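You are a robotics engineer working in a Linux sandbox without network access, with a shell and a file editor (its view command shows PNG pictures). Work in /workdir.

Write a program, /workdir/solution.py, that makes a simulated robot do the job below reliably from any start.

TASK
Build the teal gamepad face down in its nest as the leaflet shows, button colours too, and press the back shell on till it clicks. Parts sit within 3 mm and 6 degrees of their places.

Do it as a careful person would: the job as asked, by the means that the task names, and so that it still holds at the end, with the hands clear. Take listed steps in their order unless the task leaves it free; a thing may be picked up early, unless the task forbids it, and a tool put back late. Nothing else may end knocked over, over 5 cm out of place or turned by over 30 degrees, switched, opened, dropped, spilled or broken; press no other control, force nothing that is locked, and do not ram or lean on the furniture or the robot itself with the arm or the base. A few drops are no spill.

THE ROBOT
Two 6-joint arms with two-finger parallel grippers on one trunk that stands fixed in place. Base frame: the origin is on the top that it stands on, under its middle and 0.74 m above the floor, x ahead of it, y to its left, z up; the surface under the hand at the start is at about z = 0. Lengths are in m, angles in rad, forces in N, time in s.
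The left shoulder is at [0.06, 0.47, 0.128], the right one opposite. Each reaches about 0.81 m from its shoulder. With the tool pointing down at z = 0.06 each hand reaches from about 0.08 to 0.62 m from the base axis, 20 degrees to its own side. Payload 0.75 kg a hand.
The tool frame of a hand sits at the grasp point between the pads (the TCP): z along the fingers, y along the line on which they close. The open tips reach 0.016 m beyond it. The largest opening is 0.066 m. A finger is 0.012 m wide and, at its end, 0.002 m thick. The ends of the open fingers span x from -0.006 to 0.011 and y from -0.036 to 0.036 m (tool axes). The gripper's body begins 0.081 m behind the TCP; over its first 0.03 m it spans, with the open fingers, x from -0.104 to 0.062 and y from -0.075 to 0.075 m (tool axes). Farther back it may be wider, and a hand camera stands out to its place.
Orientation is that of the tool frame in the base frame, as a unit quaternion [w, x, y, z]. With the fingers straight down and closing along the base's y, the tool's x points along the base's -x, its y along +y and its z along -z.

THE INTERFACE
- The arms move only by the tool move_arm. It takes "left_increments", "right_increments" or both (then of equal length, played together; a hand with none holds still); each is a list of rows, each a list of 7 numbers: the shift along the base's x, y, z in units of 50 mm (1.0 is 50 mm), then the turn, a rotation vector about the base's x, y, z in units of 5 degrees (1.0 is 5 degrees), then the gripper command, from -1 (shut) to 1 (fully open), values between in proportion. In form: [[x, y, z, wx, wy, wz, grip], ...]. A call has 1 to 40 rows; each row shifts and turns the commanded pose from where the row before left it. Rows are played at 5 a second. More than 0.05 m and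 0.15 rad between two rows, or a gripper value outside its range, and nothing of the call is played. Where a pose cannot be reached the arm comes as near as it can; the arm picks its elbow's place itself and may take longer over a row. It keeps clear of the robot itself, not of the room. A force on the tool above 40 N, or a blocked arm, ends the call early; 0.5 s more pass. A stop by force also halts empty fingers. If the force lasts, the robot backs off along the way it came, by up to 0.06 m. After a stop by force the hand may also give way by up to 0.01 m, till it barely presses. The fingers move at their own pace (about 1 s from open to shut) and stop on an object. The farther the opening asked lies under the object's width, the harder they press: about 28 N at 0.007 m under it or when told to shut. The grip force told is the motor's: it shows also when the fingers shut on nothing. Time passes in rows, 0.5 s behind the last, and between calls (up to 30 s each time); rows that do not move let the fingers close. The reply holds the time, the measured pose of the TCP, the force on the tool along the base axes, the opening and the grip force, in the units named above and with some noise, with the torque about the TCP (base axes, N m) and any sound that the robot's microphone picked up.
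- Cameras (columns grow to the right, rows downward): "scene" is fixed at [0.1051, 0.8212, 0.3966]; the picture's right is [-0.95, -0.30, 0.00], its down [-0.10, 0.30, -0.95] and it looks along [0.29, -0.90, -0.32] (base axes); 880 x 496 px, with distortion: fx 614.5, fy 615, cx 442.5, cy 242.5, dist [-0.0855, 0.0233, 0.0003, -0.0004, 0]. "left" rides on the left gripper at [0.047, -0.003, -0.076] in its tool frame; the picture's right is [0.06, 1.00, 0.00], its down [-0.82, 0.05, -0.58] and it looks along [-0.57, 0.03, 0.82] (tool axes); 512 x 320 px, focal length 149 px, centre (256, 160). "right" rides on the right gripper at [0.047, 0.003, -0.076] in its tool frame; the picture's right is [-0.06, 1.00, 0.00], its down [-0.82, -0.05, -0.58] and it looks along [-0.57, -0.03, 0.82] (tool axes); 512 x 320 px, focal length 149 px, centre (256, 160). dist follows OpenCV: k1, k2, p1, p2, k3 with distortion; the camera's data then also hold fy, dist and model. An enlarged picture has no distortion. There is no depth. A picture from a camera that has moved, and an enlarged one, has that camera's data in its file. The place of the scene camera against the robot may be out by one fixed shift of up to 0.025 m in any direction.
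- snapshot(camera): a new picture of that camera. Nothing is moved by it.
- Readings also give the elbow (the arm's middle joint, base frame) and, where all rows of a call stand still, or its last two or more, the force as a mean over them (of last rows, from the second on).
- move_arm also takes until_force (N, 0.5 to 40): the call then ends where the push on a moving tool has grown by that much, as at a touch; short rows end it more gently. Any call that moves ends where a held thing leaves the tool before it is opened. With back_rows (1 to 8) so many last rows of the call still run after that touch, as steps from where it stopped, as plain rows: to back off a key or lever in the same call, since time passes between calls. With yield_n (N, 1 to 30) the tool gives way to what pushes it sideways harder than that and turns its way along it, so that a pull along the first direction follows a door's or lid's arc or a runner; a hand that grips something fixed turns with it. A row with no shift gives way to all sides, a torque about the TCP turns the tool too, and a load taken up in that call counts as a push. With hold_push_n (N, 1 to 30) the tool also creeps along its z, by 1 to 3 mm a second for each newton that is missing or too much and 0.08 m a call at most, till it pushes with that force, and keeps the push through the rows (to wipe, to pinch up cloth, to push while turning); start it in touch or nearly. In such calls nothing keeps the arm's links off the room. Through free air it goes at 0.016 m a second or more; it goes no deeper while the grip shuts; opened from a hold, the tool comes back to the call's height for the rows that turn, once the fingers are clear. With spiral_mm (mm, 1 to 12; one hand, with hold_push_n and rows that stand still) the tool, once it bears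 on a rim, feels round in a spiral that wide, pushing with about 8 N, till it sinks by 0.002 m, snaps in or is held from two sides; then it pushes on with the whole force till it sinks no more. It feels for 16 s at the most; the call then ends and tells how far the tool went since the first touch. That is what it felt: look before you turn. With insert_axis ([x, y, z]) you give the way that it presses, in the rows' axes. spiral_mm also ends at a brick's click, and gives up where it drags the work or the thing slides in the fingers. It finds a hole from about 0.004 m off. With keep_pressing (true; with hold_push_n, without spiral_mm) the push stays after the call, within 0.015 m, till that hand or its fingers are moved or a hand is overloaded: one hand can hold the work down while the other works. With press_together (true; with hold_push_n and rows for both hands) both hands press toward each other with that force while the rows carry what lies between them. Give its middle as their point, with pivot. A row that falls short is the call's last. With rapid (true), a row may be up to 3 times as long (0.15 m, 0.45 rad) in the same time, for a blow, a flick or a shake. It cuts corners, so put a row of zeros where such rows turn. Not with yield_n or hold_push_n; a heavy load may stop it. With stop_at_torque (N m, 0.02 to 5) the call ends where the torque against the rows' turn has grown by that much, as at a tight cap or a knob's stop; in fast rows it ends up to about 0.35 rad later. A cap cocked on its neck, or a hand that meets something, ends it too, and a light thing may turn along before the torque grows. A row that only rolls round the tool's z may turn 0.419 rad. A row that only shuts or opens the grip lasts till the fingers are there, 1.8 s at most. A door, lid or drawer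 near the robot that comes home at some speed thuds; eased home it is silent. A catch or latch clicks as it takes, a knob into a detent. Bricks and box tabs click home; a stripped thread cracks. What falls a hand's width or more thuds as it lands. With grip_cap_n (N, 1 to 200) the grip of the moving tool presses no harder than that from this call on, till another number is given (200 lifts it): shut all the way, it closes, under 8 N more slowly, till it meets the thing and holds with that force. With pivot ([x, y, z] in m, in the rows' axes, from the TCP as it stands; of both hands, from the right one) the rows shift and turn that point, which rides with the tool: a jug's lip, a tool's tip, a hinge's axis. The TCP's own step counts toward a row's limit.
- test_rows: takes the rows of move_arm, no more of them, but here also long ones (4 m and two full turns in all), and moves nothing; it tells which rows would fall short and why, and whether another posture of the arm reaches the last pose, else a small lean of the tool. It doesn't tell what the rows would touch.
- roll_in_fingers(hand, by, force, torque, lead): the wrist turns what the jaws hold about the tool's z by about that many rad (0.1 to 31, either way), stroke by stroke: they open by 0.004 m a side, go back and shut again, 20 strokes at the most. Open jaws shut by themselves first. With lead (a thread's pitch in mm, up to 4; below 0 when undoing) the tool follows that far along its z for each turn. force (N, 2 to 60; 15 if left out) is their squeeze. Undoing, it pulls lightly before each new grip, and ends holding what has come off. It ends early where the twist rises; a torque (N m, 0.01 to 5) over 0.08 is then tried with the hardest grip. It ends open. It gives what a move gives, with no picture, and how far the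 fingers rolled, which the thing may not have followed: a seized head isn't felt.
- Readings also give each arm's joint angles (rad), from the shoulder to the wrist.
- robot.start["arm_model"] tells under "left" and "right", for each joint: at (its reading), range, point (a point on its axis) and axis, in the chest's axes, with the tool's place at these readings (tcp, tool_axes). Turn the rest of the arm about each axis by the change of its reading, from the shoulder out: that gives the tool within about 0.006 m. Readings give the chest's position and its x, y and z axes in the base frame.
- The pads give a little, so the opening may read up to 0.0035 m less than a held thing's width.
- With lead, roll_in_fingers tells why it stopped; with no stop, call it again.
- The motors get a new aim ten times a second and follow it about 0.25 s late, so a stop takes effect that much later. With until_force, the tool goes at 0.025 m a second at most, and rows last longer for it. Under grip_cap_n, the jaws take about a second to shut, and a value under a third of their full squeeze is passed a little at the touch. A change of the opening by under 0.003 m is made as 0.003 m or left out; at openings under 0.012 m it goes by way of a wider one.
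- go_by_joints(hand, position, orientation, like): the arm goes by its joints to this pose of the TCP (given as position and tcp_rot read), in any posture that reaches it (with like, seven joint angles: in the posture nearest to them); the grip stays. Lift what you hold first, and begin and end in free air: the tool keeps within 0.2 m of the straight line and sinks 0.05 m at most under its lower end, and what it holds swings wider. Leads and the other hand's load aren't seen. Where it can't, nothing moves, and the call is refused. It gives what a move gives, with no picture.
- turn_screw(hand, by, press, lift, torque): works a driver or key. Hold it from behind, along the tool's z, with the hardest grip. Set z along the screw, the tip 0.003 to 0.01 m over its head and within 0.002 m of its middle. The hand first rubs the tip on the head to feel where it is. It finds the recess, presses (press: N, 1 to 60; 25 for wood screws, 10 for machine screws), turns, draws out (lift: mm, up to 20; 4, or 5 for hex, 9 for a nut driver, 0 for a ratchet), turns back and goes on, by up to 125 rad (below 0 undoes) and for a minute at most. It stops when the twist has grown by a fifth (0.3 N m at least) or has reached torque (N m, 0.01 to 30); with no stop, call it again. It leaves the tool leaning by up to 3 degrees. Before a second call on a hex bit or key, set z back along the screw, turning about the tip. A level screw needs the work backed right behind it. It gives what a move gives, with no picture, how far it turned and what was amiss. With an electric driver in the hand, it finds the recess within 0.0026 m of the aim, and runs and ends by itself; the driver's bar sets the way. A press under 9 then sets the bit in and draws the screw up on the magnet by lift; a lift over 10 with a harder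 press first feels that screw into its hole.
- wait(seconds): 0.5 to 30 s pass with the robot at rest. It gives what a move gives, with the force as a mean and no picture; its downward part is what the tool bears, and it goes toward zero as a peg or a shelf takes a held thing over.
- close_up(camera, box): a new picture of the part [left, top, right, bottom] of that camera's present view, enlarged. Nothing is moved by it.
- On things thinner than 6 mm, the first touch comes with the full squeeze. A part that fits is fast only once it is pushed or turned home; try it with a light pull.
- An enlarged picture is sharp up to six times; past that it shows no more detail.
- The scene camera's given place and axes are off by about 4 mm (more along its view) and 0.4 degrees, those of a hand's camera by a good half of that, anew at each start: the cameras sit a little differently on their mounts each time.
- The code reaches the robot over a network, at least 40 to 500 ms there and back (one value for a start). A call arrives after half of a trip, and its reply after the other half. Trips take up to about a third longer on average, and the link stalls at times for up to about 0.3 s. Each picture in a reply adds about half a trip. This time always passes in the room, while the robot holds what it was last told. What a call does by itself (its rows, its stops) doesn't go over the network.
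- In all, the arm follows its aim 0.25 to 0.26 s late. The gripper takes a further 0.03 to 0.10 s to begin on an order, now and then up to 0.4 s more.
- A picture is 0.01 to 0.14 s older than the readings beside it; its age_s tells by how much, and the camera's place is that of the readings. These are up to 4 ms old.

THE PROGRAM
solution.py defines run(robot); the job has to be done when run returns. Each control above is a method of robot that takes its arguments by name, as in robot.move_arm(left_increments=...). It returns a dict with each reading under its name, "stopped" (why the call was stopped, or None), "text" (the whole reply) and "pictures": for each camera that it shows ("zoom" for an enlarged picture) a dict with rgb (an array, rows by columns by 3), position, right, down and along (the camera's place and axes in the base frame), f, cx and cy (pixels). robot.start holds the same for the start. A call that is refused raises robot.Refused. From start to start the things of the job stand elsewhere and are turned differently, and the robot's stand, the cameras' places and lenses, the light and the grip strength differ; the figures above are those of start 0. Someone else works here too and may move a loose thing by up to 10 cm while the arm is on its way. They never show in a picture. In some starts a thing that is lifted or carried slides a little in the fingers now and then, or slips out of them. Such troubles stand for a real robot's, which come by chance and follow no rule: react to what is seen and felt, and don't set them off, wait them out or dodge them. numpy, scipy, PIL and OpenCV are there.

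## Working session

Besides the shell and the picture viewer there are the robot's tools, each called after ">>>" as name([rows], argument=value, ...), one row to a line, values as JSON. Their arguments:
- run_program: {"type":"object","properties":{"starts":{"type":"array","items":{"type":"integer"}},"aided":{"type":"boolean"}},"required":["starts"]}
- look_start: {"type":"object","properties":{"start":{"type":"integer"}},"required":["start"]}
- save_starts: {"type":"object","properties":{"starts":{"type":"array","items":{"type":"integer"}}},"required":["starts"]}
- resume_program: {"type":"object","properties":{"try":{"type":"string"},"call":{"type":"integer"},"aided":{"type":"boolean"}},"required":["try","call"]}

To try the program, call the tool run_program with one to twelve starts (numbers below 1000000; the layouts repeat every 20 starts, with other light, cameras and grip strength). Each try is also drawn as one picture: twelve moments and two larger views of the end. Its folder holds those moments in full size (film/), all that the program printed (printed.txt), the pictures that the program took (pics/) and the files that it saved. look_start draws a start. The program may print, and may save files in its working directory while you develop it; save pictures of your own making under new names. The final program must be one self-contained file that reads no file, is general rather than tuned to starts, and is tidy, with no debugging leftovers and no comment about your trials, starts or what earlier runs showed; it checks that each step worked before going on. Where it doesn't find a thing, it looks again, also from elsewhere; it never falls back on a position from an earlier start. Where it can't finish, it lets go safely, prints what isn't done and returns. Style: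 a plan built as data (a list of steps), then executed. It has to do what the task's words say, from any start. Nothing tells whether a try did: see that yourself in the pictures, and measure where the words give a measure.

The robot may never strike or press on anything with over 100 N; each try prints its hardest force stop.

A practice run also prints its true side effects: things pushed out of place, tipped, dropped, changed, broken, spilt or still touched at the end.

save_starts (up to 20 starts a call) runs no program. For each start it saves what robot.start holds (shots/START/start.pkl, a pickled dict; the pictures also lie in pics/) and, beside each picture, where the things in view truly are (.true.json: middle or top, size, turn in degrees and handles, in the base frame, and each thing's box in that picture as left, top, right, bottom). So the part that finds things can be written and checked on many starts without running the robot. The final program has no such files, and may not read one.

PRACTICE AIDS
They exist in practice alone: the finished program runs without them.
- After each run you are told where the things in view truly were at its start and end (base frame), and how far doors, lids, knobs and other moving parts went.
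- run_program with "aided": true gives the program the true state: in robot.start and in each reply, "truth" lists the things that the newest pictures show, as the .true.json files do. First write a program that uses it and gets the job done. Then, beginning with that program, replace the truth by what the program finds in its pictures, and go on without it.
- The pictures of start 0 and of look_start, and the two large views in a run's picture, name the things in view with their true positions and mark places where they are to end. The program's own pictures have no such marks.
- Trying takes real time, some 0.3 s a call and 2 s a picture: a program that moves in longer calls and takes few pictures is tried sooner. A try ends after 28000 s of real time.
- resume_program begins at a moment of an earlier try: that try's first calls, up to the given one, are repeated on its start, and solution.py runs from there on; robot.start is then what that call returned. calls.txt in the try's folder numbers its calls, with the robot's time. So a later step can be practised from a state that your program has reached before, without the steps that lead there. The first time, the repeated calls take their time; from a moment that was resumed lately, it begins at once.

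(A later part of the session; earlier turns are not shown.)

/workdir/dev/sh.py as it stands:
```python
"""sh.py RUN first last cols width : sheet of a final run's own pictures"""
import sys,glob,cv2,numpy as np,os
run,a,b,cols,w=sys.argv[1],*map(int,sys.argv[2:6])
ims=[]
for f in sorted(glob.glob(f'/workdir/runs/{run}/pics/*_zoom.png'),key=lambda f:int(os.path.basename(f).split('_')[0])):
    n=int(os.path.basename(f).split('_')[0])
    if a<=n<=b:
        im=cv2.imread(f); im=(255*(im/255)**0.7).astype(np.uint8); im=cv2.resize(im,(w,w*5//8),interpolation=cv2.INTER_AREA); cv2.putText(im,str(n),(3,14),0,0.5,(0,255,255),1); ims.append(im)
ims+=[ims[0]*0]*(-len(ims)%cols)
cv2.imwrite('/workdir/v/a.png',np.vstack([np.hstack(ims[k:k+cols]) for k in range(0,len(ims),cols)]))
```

>>> run_program(starts=[30100,31221,32342,33463,34584,35705,36826,37947,38068,39189])

```text
start 30100: the program ran to its end; ended at 1811 s after 1070 calls; force stops 0; side effects: none; picture: runs/045_start30100/film.png
truly, at the start (base frame, m): red pad button middle [0.391, -0.117, 0.013], turned 118.0 degrees; yellow pad button middle [0.496, 0.031, 0.007], turned 95.0 degrees; blue pad button middle [0.426, 0.038, 0.013], turned 29.0 degrees; green pad button middle [0.447, -0.016, 0.013], turned 86.0 degrees; direction cross middle [0.234, 0.289, 0.014], turned 38.0 degrees; contact pad middle [0.305, 0.24, 0.016], turned -90.0 degrees; contact pad middle [0.305, 0.3, 0.016], turned -90.0 degrees; main board middle [0.474, -0.123, 0.015], turned -69.0 degrees; flat battery middle [0.345, -0.165, 0.011], turned -90.0 degrees; upright rumble motor middle [0.413, -0.017, 0.017], turned -80.0 degrees; upright rumble motor middle [0.241, -0.096, 0.017], turned 29.0 degrees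; teal back shell middle [0.416, 0.245, 0.015], turned -90.0 degrees; front shell middle [0.328, 0.05, 0.032], turned -90.0 degrees; grey work board middle [0.35, 0.05, 0.022], turned -90.0 degrees; teal gamepad leaflet middle [0.615, 0.05, 0.133], turned -90.0 degrees; yellow cloth middle [0.299, 0.601, 0.023], its own corners [[0.298, 0.608, 0.001], [0.269, 0.507, 0.001], [0.282, 0.577, 0.06], [0.32, 0.719, 0.001]], 22% lying open
truly, at the end (base frame, m): red pad button middle [0.363, 0.098, 0.026], turned -140.0 degrees; blue pad button middle [0.337, 0.097, 0.027], turned 81.0 degrees; green pad button middle [0.35, 0.085, 0.026], turned -132.0 degrees; direction cross middle [0.354, -0.006, 0.031], turned -15.0 degrees; contact pad middle [0.252, 0.01, 0.008], turned -96.0 degrees; contact pad middle [0.351, 0.097, 0.035], turned -43.0 degrees; main board middle [0.481, -0.122, 0.013], turned -74.0 degrees; flat battery middle [0.345, -0.165, 0.011], turned -90.0 degrees; upright rumble motor middle [0.413, -0.017, 0.017], turned -80.0 degrees; upright rumble motor middle [0.242, -0.096, 0.017], turned 29.0 degrees; teal back shell middle [0.417, 0.245, 0.015], turned -90.0 degrees; blue patch lead middle [0.303, -0.478, 0.002]; yellow patch lead middle [0.328, -0.478, 0.002]; white patch lead middle [0.354, -0.478, 0.002]; red patch lead middle [0.381, -0.478, 0.002]; blue jack plug middle [0.438, -0.376, 0.006], turned -90.0 degrees
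The leaflet shows: {'far': 'red', 'left': 'yellow', 'near': 'blue', 'right': 'green'}
Trouble: the left arm was stopped in row 12 (left hand): the held thing left the tool.
Trouble: the cross is no longer where it was.
Trouble: the right pad does not go into its place.
Trouble: the right pad does not go into its place.
Trouble: the right pad does not go into its place.
Trouble: the right pad does not go into its place.
Trouble: the right pad does not go into its place.
Trouble: the right pad does not go into its place.
Trouble: the right pad does not go into its place.
Trouble: neither hand can take the right pad on from where it is.
Not done: install right pad; install left motor; install right motor; install main board; install battery; install back shell; press home back shell

start 31221: the program ran to its end; ended at 968 s after 545 calls; force stops 0; side effects: none; picture: runs/045_start31221/film.png
truly, at the start (base frame, m): red pad button middle [0.386, 0.026, 0.013], turned -133.0 degrees; yellow pad button middle [0.477, -0.152, 0.013], turned -13.0 degrees; blue pad button middle [0.393, -0.034, 0.013], turned 0.0 degrees; green pad button middle [0.379, -0.174, 0.013], turned -115.0 degrees; direction cross middle [0.235, 0.106, 0.014], turned 112.0 degrees; contact pad middle [0.305, 0.14, 0.016], turned -90.0 degrees; contact pad middle [0.305, 0.2, 0.016], turned -90.0 degrees; main board middle [0.43, -0.235, 0.022], turned -90.0 degrees; flat battery middle [0.345, -0.265, 0.011], turned -90.0 degrees; upright rumble motor middle [0.499, -0.003, 0.011], turned -94.0 degrees; upright rumble motor middle [0.209, -0.241, 0.011], turned 6.0 degrees; teal back shell middle [0.416, 0.145, 0.015], turned -90.0 degrees; front shell middle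 [0.328, -0.05, 0.032], turned -90.0 degrees; grey work board middle [0.35, -0.05, 0.022], turned -90.0 degrees; teal gamepad leaflet middle [0.614, 0.03, 0.133], turned -89.0 degrees; blue jack plug middle [0.438, -0.476, 0.006], turned -90.0 degrees
truly, at the end (base frame, m): red pad button middle [0.365, 0.0, 0.025], turned -4.0 degrees; blue pad button middle [0.339, 0.0, 0.025], turned 33.0 degrees; green pad button middle [0.352, -0.013, 0.025], turned -18.0 degrees; direction cross middle [0.352, -0.097, 0.026], turned 0.0 degrees; contact pad middle [0.352, -0.097, 0.033], turned -146.0 degrees; contact pad middle [0.352, 0.0, 0.033], turned -107.0 degrees; main board middle [0.346, -0.049, 0.026], turned -90.0 degrees; flat battery middle [0.342, -0.049, 0.042], turned -90.0 degrees; upright rumble motor middle [0.301, 0.017, 0.038], turned -89.0 degrees; teal back shell middle [0.33, -0.048, 0.044], turned -90.0 degrees; yellow cloth middle [0.299, 0.502, 0.023], its own corners [[0.297, 0.508, 0.001], [0.269, 0.407, 0.001], [0.282, 0.477, 0.06], [0.32, 0.62, 0.001]], 22% lying open; blue jack plug middle [0.438, -0.476, 0.006], turned -90.0 degrees; blue patch lead middle [0.304, -0.578, 0.002]; yellow patch lead middle [0.329, -0.578, 0.002]; white patch lead middle [0.354, -0.578, 0.002]; yellow jack plug middle [0.466, -0.494, 0.006], turned -90.0 degrees
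The leaflet shows: {'far': 'red', 'left': 'yellow', 'near': 'blue', 'right': 'green'}
The back shell has clicked home.

start 32342: the program ran to its end; ended at 1122 s after 577 calls; force stops 0; side effects: none; picture: runs/045_start32342/film.png
truly, at the start (base frame, m): red pad button middle [0.361, -0.175, 0.013], turned 95.0 degrees; yellow pad button middle [0.333, -0.237, 0.013], turned 2.0 degrees; blue pad button middle [0.449, -0.082, 0.007], turned 93.0 degrees; green pad button middle [0.36, -0.071, 0.013], turned 58.0 degrees; direction cross middle [0.218, 0.032, 0.014], turned -52.0 degrees; contact pad middle [0.255, 0.09, 0.016], turned -90.0 degrees; contact pad middle [0.255, 0.15, 0.016], turned -90.0 degrees; main board middle [0.38, -0.285, 0.022], turned -90.0 degrees; flat battery middle [0.314, -0.301, 0.011], turned -155.0 degrees; upright rumble motor middle [0.423, -0.147, 0.017], turned -12.0 degrees; upright rumble motor middle [0.162, -0.148, 0.014], turned -10.0 degrees; teal back shell middle [0.366, 0.095, 0.015], turned -90.0 degrees; front shell middle [0.278, -0.1, 0.032], turned -90.0 degrees; grey work board middle [0.3, -0.1, 0.022], turned -90.0 degrees; teal gamepad leaflet middle [0.571, -0.105, 0.133], turned -90.0 degrees
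truly, at the end (base frame, m): red pad button middle [0.315, -0.05, 0.025], turned 56.0 degrees; yellow pad button middle [0.303, -0.037, 0.025], turned 98.0 degrees; blue pad button middle [0.29, -0.05, 0.025], turned -25.0 degrees; green pad button middle [0.303, -0.063, 0.025], turned 163.0 degrees; direction cross middle [0.302, -0.147, 0.026], turned 180.0 degrees; contact pad middle [0.302, -0.146, 0.033], turned -166.0 degrees; contact pad middle [0.303, -0.051, 0.033], turned -110.0 degrees; main board middle [0.296, -0.099, 0.026], turned -90.0 degrees; flat battery middle [0.292, -0.099, 0.042], turned -90.0 degrees; teal back shell middle [0.28, -0.098, 0.044], turned -90.0 degrees; yellow cloth middle [0.249, 0.451, 0.023], its own corners [[0.248, 0.458, 0.001], [0.219, 0.357, 0.001], [0.232, 0.427, 0.06], [0.27, 0.569, 0.001]], 22% lying open; blue jack plug middle [0.388, -0.526, 0.006], turned -90.0 degrees; yellow jack plug middle [0.416, -0.544, 0.006], turned -90.0 degrees; front shell middle [0.28, -0.098, 0.032], turned -90.0 degrees; white jack plug middle [0.444, -0.562, 0.006], turned -90.0 degrees; yellow patch lead middle [0.278, -0.628, 0.002]
The leaflet shows: {'far': 'red', 'left': 'yellow', 'near': 'blue', 'right': 'green'}
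The back shell has clicked home.

start 33463: the program ran to its end; ended at 969 s after 516 calls; force stops 0; side effects: none; picture: runs/045_start33463/film.png
truly, at the start (base frame, m): red pad button middle [0.371, -0.19, 0.013], turned -31.0 degrees; yellow pad button middle [0.396, -0.13, 0.013], turned 25.0 degrees; blue pad button middle [0.459, 0.043, 0.013], turned 94.0 degrees; green pad button middle [0.49, -0.156, 0.007], turned 103.0 degrees; direction cross middle [0.237, 0.15, 0.014], turned 66.0 degrees; contact pad middle [0.305, 0.14, 0.016], turned -90.0 degrees; contact pad middle [0.305, 0.2, 0.016], turned -90.0 degrees; main board middle [0.43, -0.235, 0.022], turned -90.0 degrees; flat battery middle [0.362, -0.254, 0.011], turned 74.0 degrees; upright rumble motor middle [0.445, -0.142, 0.017], turned -80.0 degrees; upright rumble motor middle [0.254, -0.279, 0.017], turned -17.0 degrees; teal back shell middle [0.416, 0.145, 0.015], turned -90.0 degrees; front shell middle [0.328, -0.05, 0.032], turned -90.0 degrees; grey work board middle [0.35, -0.05, 0.022], turned -90.0 degrees; teal gamepad leaflet middle [0.617, -0.057, 0.133], turned -90.0 degrees; blue jack plug middle [0.438, -0.476, 0.006], turned -90.0 degrees
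truly, at the end (base frame, m): red pad button middle [0.366, -0.001, 0.025], turned -79.0 degrees; yellow pad button middle [0.353, 0.012, 0.025], turned 146.0 degrees; blue pad button middle [0.339, -0.001, 0.025], turned 146.0 degrees; direction cross middle [0.352, -0.097, 0.026], turned 0.0 degrees; contact pad middle [0.352, -0.097, 0.033], turned -167.0 degrees; contact pad middle [0.352, -0.001, 0.033], turned -28.0 degrees; main board middle [0.347, -0.05, 0.026], turned -89.0 degrees; flat battery middle [0.342, -0.05, 0.042], turned -89.0 degrees; upright rumble motor middle [0.302, 0.016, 0.038], turned -89.0 degrees; teal back shell middle [0.33, -0.049, 0.044], turned -90.0 degrees; yellow cloth middle [0.299, 0.501, 0.023], its own corners [[0.298, 0.508, 0.001], [0.269, 0.407, 0.001], [0.282, 0.477, 0.06], [0.32, 0.619, 0.001]], 22% lying open; blue jack plug middle [0.438, -0.476, 0.006], turned -90.0 degrees; blue patch lead middle [0.303, -0.578, 0.002]; yellow patch lead middle [0.328, -0.578, 0.002]; white patch lead middle [0.354, -0.578, 0.002]; yellow jack plug middle [0.466, -0.494, 0.006], turned -90.0 degrees
The leaflet shows: {'far': 'red', 'left': 'yellow', 'near': 'blue', 'right': 'green'}
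Trouble: the fingers missed the right pad.
The back shell has clicked home.

start 34584: the program ran to its end; ended at 882 s after 466 calls; force stops 0; side effects: none; picture: runs/045_start34584/film.png
truly, at the start (base frame, m): red pad button middle [0.342, 0.139, 0.013], turned 83.0 degrees; yellow pad button middle [0.492, -0.066, 0.007], turned -34.0 degrees; blue pad button middle [0.401, -0.04, 0.013], turned -52.0 degrees; green pad button middle [0.385, 0.078, 0.013], turned -118.0 degrees; direction cross middle [0.231, 0.21, 0.014], turned 124.0 degrees; contact pad middle [0.305, 0.19, 0.016], turned -90.0 degrees; contact pad middle [0.305, 0.25, 0.016], turned -90.0 degrees; main board middle [0.461, -0.19, 0.022], turned 83.0 degrees; flat battery middle [0.381, -0.196, 0.011], turned -108.0 degrees; upright rumble motor middle [0.385, -0.134, 0.017], turned -46.0 degrees; upright rumble motor middle [0.209, -0.179, 0.013], turned -28.0 degrees; teal back shell middle [0.416, 0.195, 0.015], turned -90.0 degrees; front shell middle [0.328, 0.0, 0.032], turned -90.0 degrees; grey work board middle [0.35, 0.0, 0.022], turned -90.0 degrees; teal gamepad leaflet middle [0.621, -0.005, 0.133], turned -91.0 degrees; blue jack plug middle [0.438, -0.426, 0.006], turned -90.0 degrees
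truly, at the end (base frame, m): red pad button middle [0.365, 0.046, 0.025], turned 124.0 degrees; blue pad button middle [0.339, 0.046, 0.025], turned -56.0 degrees; green pad button middle [0.352, 0.033, 0.025], turned 119.0 degrees; direction cross middle [0.352, -0.05, 0.026], turned 90.0 degrees; contact pad middle [0.352, -0.05, 0.033], turned -163.0 degrees; contact pad middle [0.352, 0.046, 0.033], turned -103.0 degrees; main board middle [0.346, -0.002, 0.026], turned -91.0 degrees; flat battery middle [0.342, -0.001, 0.042], turned -91.0 degrees; upright rumble motor middle [0.301, 0.063, 0.038], turned -94.0 degrees; upright rumble motor middle [0.301, -0.067, 0.038], turned -89.0 degrees; teal back shell middle [0.33, -0.003, 0.044], turned -90.0 degrees; blue patch lead middle [0.304, -0.528, 0.002]; yellow cloth middle [0.299, 0.552, 0.023], its own corners [[0.297, 0.558, 0.001], [0.269, 0.457, 0.001], [0.281, 0.527, 0.06], [0.32, 0.67, 0.001]], 22% lying open; yellow patch lead middle [0.329, -0.528, 0.002]; white patch lead middle [0.354, -0.528, 0.002]; blue jack plug middle [0.438, -0.426, 0.006], turned -90.0 degrees
The leaflet shows: {'far': 'red', 'left': 'yellow', 'near': 'blue', 'right': 'green'}
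The back shell has clicked home.

start 35705: the program ran to its end; ended at 1054 s after 484 calls; force stops 0; side effects: none; picture: runs/045_start35705/film.png
truly, at the start (base frame, m): red pad button middle [0.336, -0.232, 0.013], turned 152.0 degrees; yellow pad button middle [0.4, -0.113, 0.013], turned 50.0 degrees; blue pad button middle [0.475, -0.102, 0.013], turned -116.0 degrees; green pad button middle [0.358, -0.191, 0.013], turned -78.0 degrees; direction cross middle [0.235, 0.029, 0.014], turned -62.0 degrees; contact pad middle [0.305, 0.09, 0.016], turned -90.0 degrees; contact pad middle [0.305, 0.15, 0.016], turned -90.0 degrees; main board middle [0.43, -0.285, 0.022], turned -90.0 degrees; flat battery middle [0.356, -0.314, 0.011], turned -113.0 degrees; upright rumble motor middle [0.493, -0.236, 0.013], turned -134.0 degrees; upright rumble motor middle [0.238, -0.332, 0.017], turned -167.0 degrees; teal back shell middle [0.416, 0.095, 0.015], turned -90.0 degrees; front shell middle [0.328, -0.1, 0.032], turned -90.0 degrees; grey work board middle [0.35, -0.1, 0.022], turned -90.0 degrees; teal gamepad leaflet middle [0.622, -0.082, 0.133], turned -89.0 degrees; blue jack plug middle [0.438, -0.526, 0.006], turned -90.0 degrees
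truly, at the end (base frame, m): red pad button middle [0.366, -0.048, 0.025], turned 101.0 degrees; yellow pad button middle [0.353, -0.035, 0.025], turned -72.0 degrees; green pad button middle [0.353, -0.062, 0.025], turned -87.0 degrees; contact pad middle [0.353, -0.145, 0.033], turned -145.0 degrees; contact pad middle [0.353, -0.049, 0.033], turned -106.0 degrees; main board middle [0.347, -0.097, 0.026], turned -89.0 degrees; flat battery middle [0.343, -0.097, 0.042], turned -89.0 degrees; teal back shell middle [0.331, -0.096, 0.044], turned -90.0 degrees; yellow cloth middle [0.299, 0.452, 0.023], its own corners [[0.297, 0.458, 0.001], [0.269, 0.357, 0.001], [0.282, 0.427, 0.06], [0.32, 0.57, 0.001]], 22% lying open; blue jack plug middle [0.438, -0.526, 0.006], turned -90.0 degrees; blue patch lead middle [0.304, -0.628, 0.002]; yellow patch lead middle [0.329, -0.628, 0.002]; front shell middle [0.331, -0.096, 0.032], turned -90.0 degrees; yellow jack plug middle [0.466, -0.544, 0.006], turned -90.0 degrees; white patch lead middle [0.354, -0.628, 0.002]; red patch lead middle [0.381, -0.628, 0.002]
The leaflet shows: {'far': 'red', 'left': 'yellow', 'near': 'blue', 'right': 'green'}
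Trouble: the cross is no longer where it was.
The back shell has clicked home.

start 36826: the program ran to its end; ended at 1129 s after 622 calls; force stops 0; side effects: none; picture: runs/045_start36826/film.png
truly, at the start (base frame, m): red pad button middle [0.369, 0.036, 0.013], turned -77.0 degrees; yellow pad button middle [0.316, -0.091, 0.013], turned -153.0 degrees; blue pad button middle [0.419, 0.018, 0.013], turned 178.0 degrees; green pad button middle [0.36, 0.072, 0.013], turned -54.0 degrees; direction cross middle [0.189, 0.091, 0.014], turned -79.0 degrees; contact pad middle [0.255, 0.19, 0.016], turned -90.0 degrees; contact pad middle [0.255, 0.25, 0.016], turned -90.0 degrees; main board middle [0.38, -0.185, 0.022], turned -90.0 degrees; flat battery middle [0.295, -0.215, 0.011], turned -90.0 degrees; upright rumble motor middle [0.443, -0.179, 0.013], turned 29.0 degrees; upright rumble motor middle [0.141, -0.037, 0.011], turned -147.0 degrees; teal back shell middle [0.366, 0.195, 0.015], turned -90.0 degrees; front shell middle [0.278, 0.0, 0.032], turned -90.0 degrees; grey work board middle [0.3, 0.0, 0.022], turned -90.0 degrees; teal gamepad leaflet middle [0.565, 0.0, 0.133], turned -90.0 degrees; blue jack plug middle [0.388, -0.426, 0.006], turned -90.0 degrees
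truly, at the end (base frame, m): red pad button middle [0.316, 0.05, 0.025], turned -11.0 degrees; yellow pad button middle [0.303, 0.063, 0.025], turned 170.0 degrees; green pad button middle [0.303, 0.037, 0.025], turned 96.0 degrees; direction cross middle [0.303, -0.046, 0.026], turned 180.0 degrees; contact pad middle [0.303, -0.046, 0.033], turned -151.0 degrees; contact pad middle [0.303, 0.05, 0.033], turned -57.0 degrees; main board middle [0.297, 0.002, 0.026], turned -90.0 degrees; flat battery middle [0.293, 0.001, 0.042], turned -90.0 degrees; upright rumble motor middle [0.252, -0.063, 0.038], turned -91.0 degrees; teal back shell middle [0.281, 0.002, 0.044], turned -90.0 degrees; blue jack plug middle [0.388, -0.426, 0.006], turned -90.0 degrees; yellow cloth middle [0.249, 0.552, 0.023], its own corners [[0.247, 0.558, 0.001], [0.219, 0.457, 0.001], [0.231, 0.527, 0.06], [0.27, 0.67, 0.001]], 22% lying open; blue patch lead middle [0.254, -0.528, 0.002]; yellow patch lead middle [0.279, -0.528, 0.002]; white patch lead middle [0.304, -0.528, 0.002]; yellow jack plug middle [0.416, -0.444, 0.006], turned -90.0 degrees
The leaflet shows: {'far': 'red', 'left': 'yellow', 'near': 'blue', 'right': 'green'}
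Trouble: the left pad has shifted in the fingers.
Trouble: the battery does not sit right.
The back shell has clicked home.

start 37947: the program ran to its end; ended at 947 s after 517 calls; force stops 0; side effects: none; picture: runs/045_start37947/film.png
truly, at the start (base frame, m): red pad button middle [0.492, 0.068, 0.007], turned -128.0 degrees; yellow pad button middle [0.382, -0.228, 0.013], turned 131.0 degrees; blue pad button middle [0.5, -0.159, 0.006], turned -49.0 degrees; green pad button middle [0.397, -0.152, 0.013], turned 1.0 degrees; direction cross middle [0.358, 0.28, 0.008], turned -101.0 degrees; contact pad middle [0.305, 0.14, 0.016], turned -90.0 degrees; contact pad middle [0.305, 0.2, 0.016], turned -90.0 degrees; main board middle [0.43, -0.235, 0.022], turned -90.0 degrees; flat battery middle [0.468, -0.079, 0.011], turned -19.0 degrees; upright rumble motor middle [0.357, -0.161, 0.017], turned -104.0 degrees; upright rumble motor middle [0.175, -0.1, 0.011], turned 78.0 degrees; teal back shell middle [0.416, 0.145, 0.015], turned -90.0 degrees; front shell middle [0.328, -0.05, 0.032], turned -90.0 degrees; grey work board middle [0.35, -0.05, 0.022], turned -90.0 degrees; teal gamepad leaflet middle [0.615, -0.05, 0.133], turned -90.0 degrees; blue jack plug middle [0.438, -0.476, 0.006], turned -90.0 degrees
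truly, at the end (base frame, m): red pad button middle [0.366, -0.001, 0.025], turned -79.0 degrees; yellow pad button middle [0.353, 0.012, 0.025], turned -153.0 degrees; green pad button middle [0.353, -0.014, 0.025], turned 11.0 degrees; direction cross middle [0.353, -0.097, 0.026], turned 180.0 degrees; contact pad middle [0.352, -0.097, 0.033], turned -165.0 degrees; contact pad middle [0.353, -0.001, 0.033], turned -106.0 degrees; main board middle [0.347, -0.049, 0.026], turned -90.0 degrees; upright rumble motor middle [0.302, -0.114, 0.038], turned -90.0 degrees; teal back shell middle [0.331, -0.049, 0.044], turned -90.0 degrees; yellow cloth middle [0.299, 0.502, 0.023], its own corners [[0.297, 0.508, 0.001], [0.269, 0.407, 0.001], [0.282, 0.477, 0.06], [0.32, 0.62, 0.001]], 22% lying open; blue jack plug middle [0.438, -0.476, 0.006], turned -90.0 degrees; blue patch lead middle [0.304, -0.578, 0.002]; yellow patch lead middle [0.329, -0.578, 0.002]; white patch lead middle [0.354, -0.578, 0.002]; yellow jack plug middle [0.466, -0.494, 0.006], turned -90.0 degrees; red patch lead middle [0.381, -0.578, 0.002]
The leaflet shows: {'far': 'red', 'left': 'yellow', 'near': 'blue', 'right': 'green'}
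The back shell has clicked home.

start 38068: the program ran to its end; ended at 963 s after 482 calls; force stops 0; side effects: none; picture: runs/045_start38068/film.png
truly, at the start (base frame, m): red pad button middle [0.409, -0.056, 0.013], turned 170.0 degrees; yellow pad button middle [0.373, 0.078, 0.013], turned 110.0 degrees; blue pad button middle [0.407, 0.007, 0.013], turned -83.0 degrees; green pad button middle [0.491, 0.167, 0.007], turned -16.0 degrees; direction cross middle [0.247, 0.091, 0.014], turned 101.0 degrees; contact pad middle [0.305, 0.19, 0.016], turned -90.0 degrees; contact pad middle [0.305, 0.25, 0.016], turned -90.0 degrees; main board middle [0.457, -0.164, 0.022], turned -58.0 degrees; flat battery middle [0.345, -0.215, 0.011], turned -90.0 degrees; upright rumble motor middle [0.454, -0.015, 0.017], turned 96.0 degrees; upright rumble motor middle [0.177, -0.038, 0.011], turned -99.0 degrees; teal back shell middle [0.416, 0.195, 0.015], turned -90.0 degrees; front shell middle [0.328, 0.0, 0.032], turned -90.0 degrees; grey work board middle [0.35, 0.0, 0.022], turned -90.0 degrees; teal gamepad leaflet middle [0.615, 0.0, 0.133], turned -90.0 degrees; blue jack plug middle [0.438, -0.426, 0.006], turned -90.0 degrees
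truly, at the end (base frame, m): red pad button middle [0.366, 0.051, 0.025], turned -158.0 degrees; yellow pad button middle [0.353, 0.064, 0.025], turned 124.0 degrees; blue pad button middle [0.34, 0.051, 0.025], turned -56.0 degrees; direction cross middle [0.353, -0.045, 0.026], turned 0.0 degrees; contact pad middle [0.352, -0.046, 0.033], turned -38.0 degrees; contact pad middle [0.353, 0.05, 0.033], turned -107.0 degrees; main board middle [0.347, 0.002, 0.026], turned -89.0 degrees; flat battery middle [0.342, 0.002, 0.042], turned -89.0 degrees; upright rumble motor middle [0.302, 0.068, 0.038], turned -92.0 degrees; teal back shell middle [0.331, 0.003, 0.044], turned -90.0 degrees; blue patch lead middle [0.303, -0.528, 0.002]; yellow cloth middle [0.299, 0.551, 0.023], its own corners [[0.298, 0.558, 0.001], [0.269, 0.457, 0.001], [0.282, 0.527, 0.06], [0.32, 0.669, 0.001]], 22% lying open; yellow patch lead middle [0.328, -0.528, 0.002]; blue jack plug middle [0.438, -0.426, 0.006], turned -90.0 degrees; white patch lead middle [0.354, -0.528, 0.002]; red patch lead middle [0.381, -0.528, 0.002]
The leaflet shows: {'far': 'red', 'left': 'yellow', 'near': 'blue', 'right': 'green'}
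The back shell has clicked home.

start 39189: the program ran to its end; ended at 846 s after 459 calls; force stops 0; side effects: none; picture: runs/045_start39189/film.png
truly, at the start (base frame, m): red pad button middle [0.472, 0.043, 0.013], turned -84.0 degrees; yellow pad button middle [0.424, -0.003, 0.013], turned -162.0 degrees; blue pad button middle [0.419, -0.229, 0.013], turned 128.0 degrees; green pad button middle [0.405, 0.033, 0.013], turned -166.0 degrees; direction cross middle [0.233, -0.025, 0.014], turned 58.0 degrees; contact pad middle [0.305, 0.14, 0.016], turned -90.0 degrees; contact pad middle [0.305, 0.2, 0.016], turned -90.0 degrees; main board middle [0.496, -0.25, 0.013], turned -98.0 degrees; flat battery middle [0.367, -0.237, 0.011], turned -15.0 degrees; upright rumble motor middle [0.345, -0.185, 0.017], turned -90.0 degrees; upright rumble motor middle [0.242, -0.265, 0.017], turned 155.0 degrees; teal back shell middle [0.416, 0.145, 0.015], turned -90.0 degrees; front shell middle [0.328, -0.05, 0.032], turned -90.0 degrees; grey work board middle [0.35, -0.05, 0.022], turned -90.0 degrees; teal gamepad leaflet middle [0.619, 0.05, 0.133], turned -89.0 degrees; yellow cloth middle [0.299, 0.502, 0.023], its own corners [[0.297, 0.508, 0.001], [0.269, 0.407, 0.001], [0.282, 0.477, 0.06], [0.32, 0.62, 0.001]], 22% lying open
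truly, at the end (base frame, m): blue pad button middle [0.34, 0.002, 0.025], turned 101.0 degrees; direction cross middle [0.353, -0.095, 0.026], turned 180.0 degrees; contact pad middle [0.353, -0.095, 0.033], turned -165.0 degrees; contact pad middle [0.353, 0.002, 0.033], turned -108.0 degrees; flat battery middle [0.343, -0.047, 0.042], turned -89.0 degrees; upright rumble motor middle [0.302, 0.019, 0.038], turned -92.0 degrees; teal back shell middle [0.331, -0.046, 0.044], turned -90.0 degrees; yellow cloth middle [0.299, 0.502, 0.023], its own corners [[0.297, 0.508, 0.001], [0.269, 0.407, 0.001], [0.282, 0.477, 0.06], [0.32, 0.62, 0.001]], 22% lying open; blue jack plug middle [0.438, -0.476, 0.006], turned -90.0 degrees; blue patch lead middle [0.304, -0.578, 0.002]; yellow patch lead middle [0.329, -0.578, 0.002]; white patch lead middle [0.354, -0.578, 0.002]; yellow jack plug middle [0.466, -0.494, 0.006], turned -90.0 degrees; red patch lead middle [0.381, -0.578, 0.002]; green patch lead middle [0.408, -0.578, 0.002]; white jack plug middle [0.495, -0.512, 0.006], turned -90.0 degrees
The leaflet shows: {'far': 'red', 'left': 'yellow', 'near': 'blue', 'right': 'green'}
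The back shell has clicked home.
```

```bash
cd /workdir/dev; ls ../runs/045_start30100/pics/*_zoom.png | sed 's/.*\///; s/_.*//' | sort -n | tr '\n' ' '; python3 sh.py 045_start30100 225 420 7 274
```

```text
004 006 008 009 012 014 017 019 023 026 028 029 031 034 037 039 042 046 048 051 054 057 059 062 065 069 072 075 078 081 084 089 099 113 118 129 130 141 142 144 148 159 160 170 171 182 183 185 189 199 200 212 213 215 219 240 241 253 254 256 259 268 272 274 277 279 282 286 289 291 293 296 300 318 321 322 335 336 339 341 342 344 345 347 348 350 351 355 365 366 378 379 381 385 395 396 404 405 415 416 427 428 439 440 448 449 462 472 474 478 489 490 503 504 512 513 523 524 536 537 550 551 564 575 577 581 591 592 607 608 620 621 631 632 645 646 658 659 673 683 685 690 700 701 714 715 730 731 745 746 755 756 770 771 783 794 796 799 809 810 822 823 836 837 851 852 867 868 877 878 900 913 915 919 929 930 946 947 959 960 973 974 987 988 998 999 1015 1025 1027 1030 1040 1041 1056 1057 1068 1069 1078 1079 1089 1090 1102 1103 1113 1124 1126 
```

View /workdir/v/a.png

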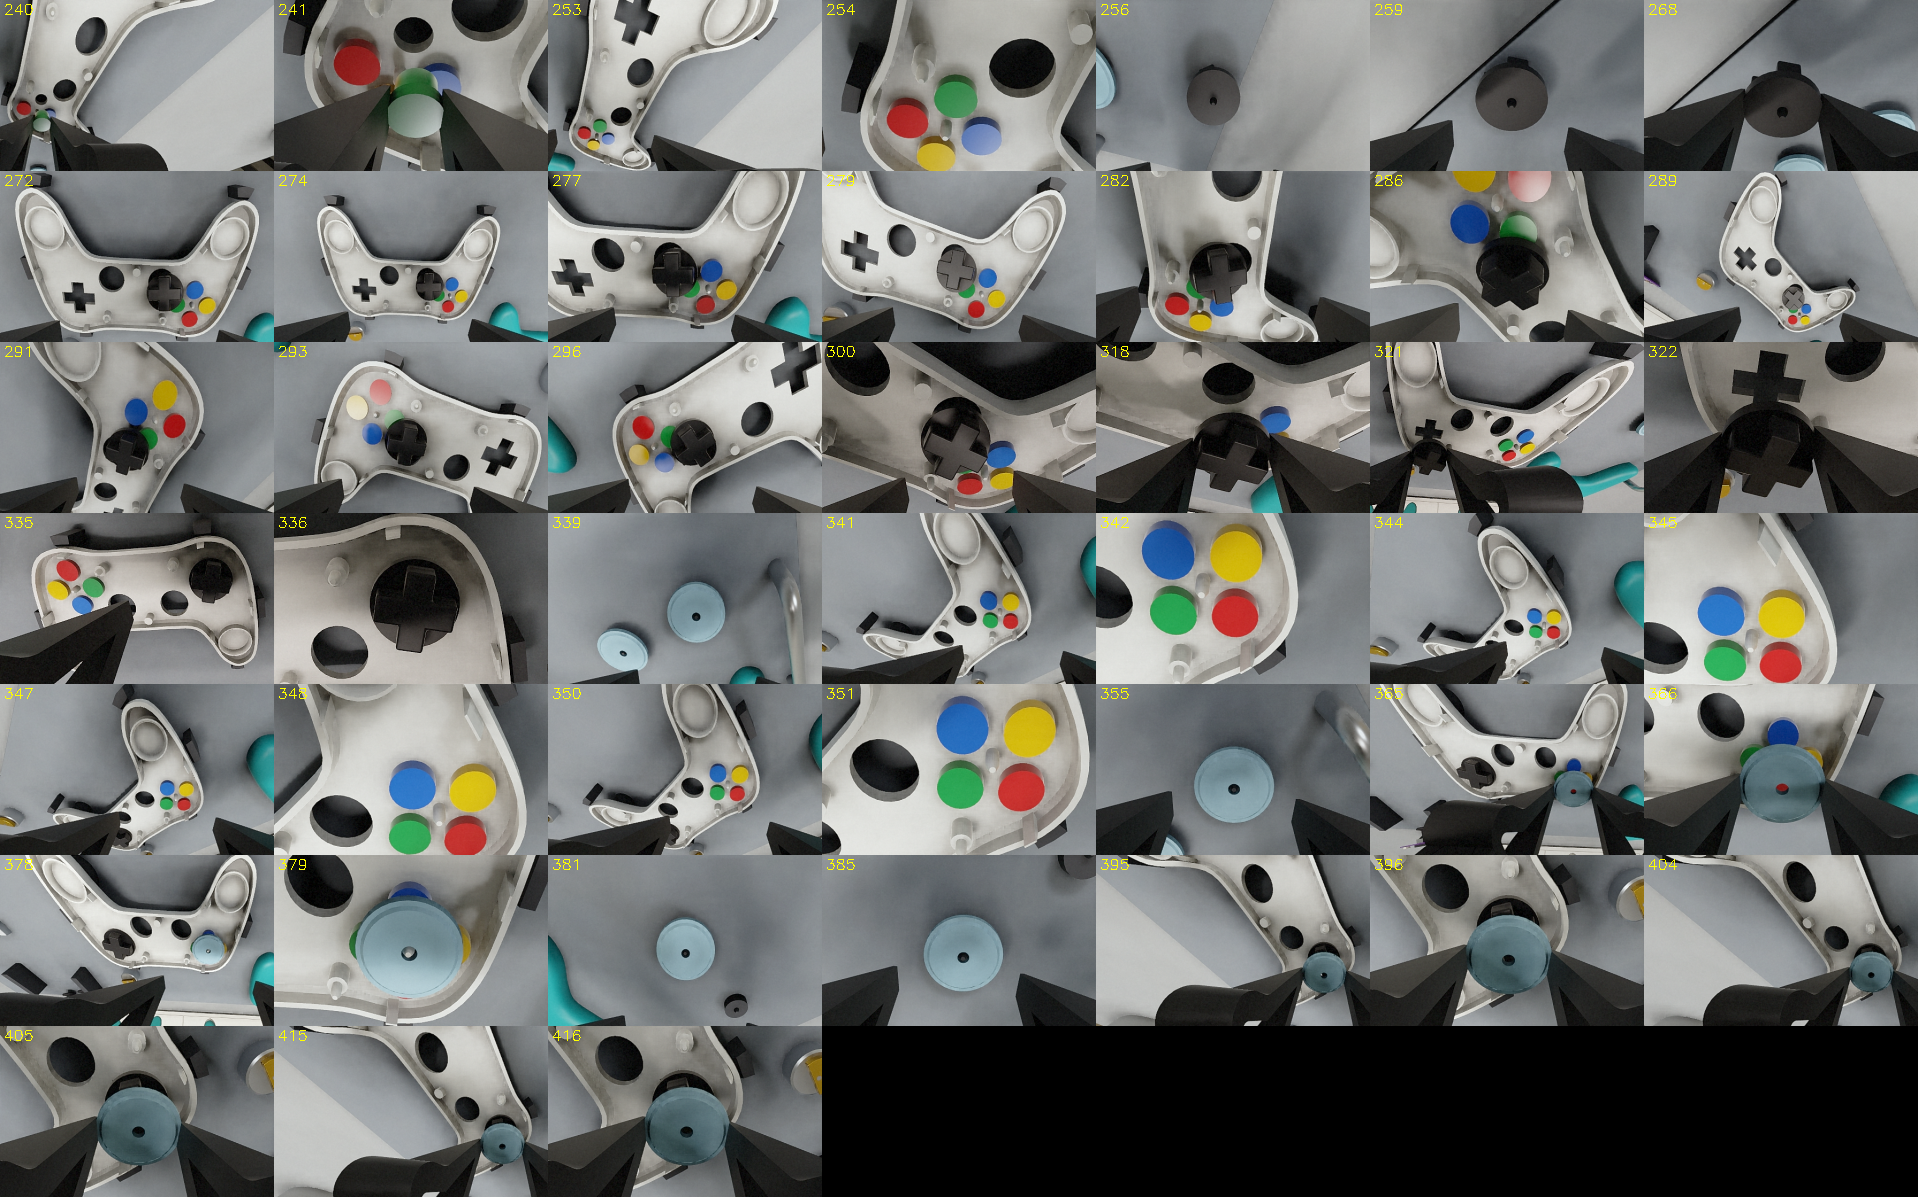

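```bash
cd /workdir; python3 - <<'E'
import cv2,numpy as np
ims=[]
for n in (277,279,282,286,291,293,300,318,336):
    im=cv2.imread(f'runs/045_start30100/pics/{n:03d}_zoom.png'); im=(255*(im/255)**0.6).astype(np.uint8)
    cv2.putText(im,f'{n}',(3,14),0,0.5,(0,255,255),1); ims.append(im)
cv2.imwrite('v/a.png',np.vstack([np.hstack(ims[k:k+3]) for k in range(0,9,3)]))
E
grep -n "def edges_of" -B28 -A48 src/p1_geometry.py; cat dev/base0.py | head -30; grep -n "robot.start" src/*.py; grep -n "def descend" -A45 src/p4_arms.py;  grep -n "def holds" -A6 src/p4_arms.py; grep -n "def hand_pose" -A8 src/*.py
```

```text
141-        hull = ConvexHull(points)
142-        self.points = points[hull.vertices]
143-        self.planes = np.unique(hull.equations.round(4), axis=0)
144-        self.coloured = coloured
145-
146-    def span(self, origin, rays):
147-        """Where origin + t * ray enters and leaves the piece; it enters later if it misses."""
148-        slope = rays @ self.planes[:, :3].T
149-        slope = np.where(abs(slope) < 1e-9, 1e-9, slope)
150-        t = -(origin @ self.planes[:, :3].T + self.planes[:, 3]) / slope
151-        return np.where(slope < 0, t, -np.inf).max(-1), np.where(slope > 0, t, np.inf).min(-1)
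152-
153-
154-def prism(outline, low, high, coloured=True):
155-    return Solid(rings_of(outline, [(0, low), (0, high)]), coloured)
156-
157-
158-def colour_key(rgb):
159-    """Weights of red, green and blue that answer to this colour and not to grey."""
160-    chroma = np.array(rgb, float) - np.mean(rgb)
161-    return unit(chroma)
162-
163-
164-LIGHT = np.ones(3) / 3
165-EDGE = np.dtype([("at", float, 3), ("along", float, 3), ("upper", float, 3), ("lower", float, 3),
166-                 ("key", float, 3), ("signed", bool), ("ridge", bool)])
167-
168-
169:def edges_of(outline, levels, key, ridges=(), signed=True, outlines=True, spacing=1.2):
170-    """Sample points on the edges of a body lofted through the levels.
171-
172-    An edge counts where it is part of the body's outline, and the rings named in `ridges`
173-    also wherever the face above them shows. Across a signed edge the key falls outward.
174-    """
175-    rings = rings_of(outline, levels)
176-    forward = np.roll(rings, -1, 1) - rings
177-    upward = rings[1:] - rings[:-1]
178-    sides = unit(np.cross(forward[:-1], upward))
179-    faces = np.concatenate([[-Z + 0 * rings[0]], sides, [Z + 0 * rings[0]]])
180-    lines = [(rings[k], forward[k], faces[k + 1], faces[k], k in ridges)
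181-             for k in range(len(rings)) if outlines or k in ridges]
182-    if outlines:
183-        lines += [(rings[k], upward[k], np.roll(sides[k], 1, 0), sides[k], False) for k in range(len(sides))]
184-    samples = []
185-    for starts, runs, uppers, lowers, ridge in lines:
186-        for start, run, upper, lower in zip(starts, runs, uppers, lowers):
187-            count = max(1, round(norm(run) / spacing))
188-            samples += [(start + run * (k + 0.5) / count, unit(run), upper, lower, key, signed, ridge)
189-                        for k in range(count)]
190-    return np.array(samples, EDGE)
191-
192-
193-def marking(outline, height, key, spacing=1.2):
194-    """The border of a flat patch that faces up."""
195-    return edges_of(outline, [(0, height)], key, ridges=[0], outlines=False, spacing=spacing)
196-
197-
198-def turned_over(edges):
199-    """The edges after half a turn about x."""
200-    edges = edges.copy()
201-    for field in ("at", "along", "upper", "lower"):
202-        edges[field] *= (1, -1, -1)
203-    return edges
import numpy as np, cv2, time, pickle
from scipy.spatial.transform import Rotation as Rot
def q2R(q): return Rot.from_quat([q[1],q[2],q[3],q[0]]).as_matrix()
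def rv(R): return Rot.from_matrix(R).as_rotvec()
def Rv(v): return Rot.from_rotvec(v).as_matrix()
DOWN=np.diag([-1.,1,-1])
def down(yaw_deg,tilt=(0,0)): return Rv(np.radians([tilt[0],tilt[1],0]))@Rv([0,0,np.radians(yaw_deg)])@DOWN
LOG=[]
class Arm:
    def __init__(s,robot,h):
        s.r=robot; s.h=h; s.last=robot.start
        s.p=np.array(robot.start[h+'_position']); s.R=q2R(robot.start[h+'_tcp_rot']); s.g=1.0
    def rows(s,rows,**k):
        r=s.r.move_arm(**{s.h+'_increments':[list(map(float,x)) for x in rows]},**k)
        for x in rows:
            s.p=s.p+np.array(x[:3])*0.05; s.R=Rv(np.radians(5*np.array(x[3:6])))@s.R; s.g=x[6]
        s.last=r
        LOG.append(dict(kind='move',h=s.h,p=s.p.copy(),R=s.R.copy(),rows=rows,k=k,r={a:b for a,b in r.items() if a not in('pictures','text')}))
        return r
    def go(s,p=None,R=None,g=None,step=0.03,hold=0,**k):
        p=s.p if p is None else np.array(p,float); R=s.R if R is None else R; g=s.g if g is None else g
        d=p-s.p; w=rv(R@s.R.T); n=int(max(1,np.ceil(np.linalg.norm(d)/step),np.ceil(np.linalg.norm(w)/0.13)))
        rows=[list(d/n/0.05)+list(np.degrees(w)/n/5)+[g]]*n+[[0]*6+[g]]*hold
        while len(rows)>40: s.rows(rows[:40],**k); rows=rows[40:]
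        return s.rows(rows,**k)
    def pos(s): return np.array(s.last[s.h+'_position'])
    def rot(s): return q2R(s.last[s.h+'_tcp_rot'])
    def pic(s,box=None,tag='',cam=None):
        cam=cam or s.h
        r=s.r.snapshot(camera=cam) if box is None else s.r.close_up(camera=cam,box=[float(b) for b in box])
src/p4_arms.py:86:        start = robot.start
182:    def descend(self, goal, entry=0.0):
183-        """Sink onto a pose, or until something bears the hand; gives the height that is left.
184-
185-        Down to `entry` above the pose the steps get ever shorter, and each makes up for the last
186-        one's error; below, the hand goes straight down and lets itself be guided. The joints keep
187-        their sense of motion throughout, so their friction does little harm.
188-        """
189-        lead, lag, level, up = self.aim - self.angles, 0, entry + 1.5 * (entry > 0), self.upward(goal)
190-        height = gap(self.pose, goal)[:3] @ up
191-        for _ in range(30):
192-            error = gap(self.pose, raised(goal, height, up))
193-            aside = max(norm(error[:3]), np.degrees(norm(error[3:])) / 2)
194-            if height < 0.7 or lag > (4 if self.push > TOUCH else 14) or self.push > FIRM_TOUCH:
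195-                break
196-            free = height - level
197-            if free > 0.7:
198-                wanted = level + (0 if free < 2.6 else min(free - 1.5, (0.75 if aside > 2.5 else 0.45) * free))
199-                self.slide_to(raised(moved(goal, 0.35 * error * (aside < 1)), wanted, up), 5)
200-            elif aside > 0.9 and height > entry and self.push < TOUCH:
201-                wanted = height - 0.8
202-                self.slide_to(raised(goal, wanted, up), 5)
203-            else:
204-                wanted = height - np.clip(height + 0.3, 1.5, 3)
205-                self.slide_to(raised(self.pose, wanted - height, up), 5)
206-            before, height = height, gap(self.pose, goal)[:3] @ up
207-            if before - height > 0.5 * (before - wanted) and self.push < TOUCH:
208-                lead, lag = self.aim - self.angles, 0
209-            else:
210-                lag += height - wanted
211-        if lag > 2 or self.push > TOUCH:
212-            self.play([self.angles + lead])
213-        return height
214-
215-    def press(self):
216-        """From a touch, press straight down ever harder until it clicks, and ease off again."""
217-        start, lead = self.pose, self.aim - self.angles
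218-        for _ in range(25):
219-            home = self.clicked
220-            if self.push > HARDEST_PRESS or gap(start, self.pose)[2] > 10:
221-                break
222-            self.slide_to(raised(self.pose, -4 if self.push < 25 else -2.5), 5)
223-            if home:
224-                break
225-        self.play(np.linspace(self.aim, self.angles + lead, 7)[1:])
226-
227-    def rise(self, height):
243:    def holds(self, width):
244-        return -4.5 < self.opening - width < 2.5
245-
246-    def preview(self, hand, picture=None):
247-        """The view from a pose of the hand; without a picture it tells only what would show where."""
248-        fingers = [(fingers_model(round(self.opening)).solids, hand)]
249-        return View(picture or self.picture, hand @ self.mount, self.balance, fingers)
src/p4_arms.py:18:def hand_pose(place, azimuth, lean):
src/p4_arms.py-19-    """Fingers down, turned about the vertical and leaning about their closing line (degrees)."""
src/p4_arms.py-20-    return pose_of(place) @ turned(Z, azimuth) @ DOWN @ turned(Y, lean)
src/p4_arms.py-21-
src/p4_arms.py-22-
src/p4_arms.py-23-class Chain:
src/p4_arms.py-24-    """Kinematics of a six-joint arm whose last three axes meet; takes stacks as well."""
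src/p4_arms.py-25-
src/p4_arms.py-26-    def __init__(self, model, chest):
```

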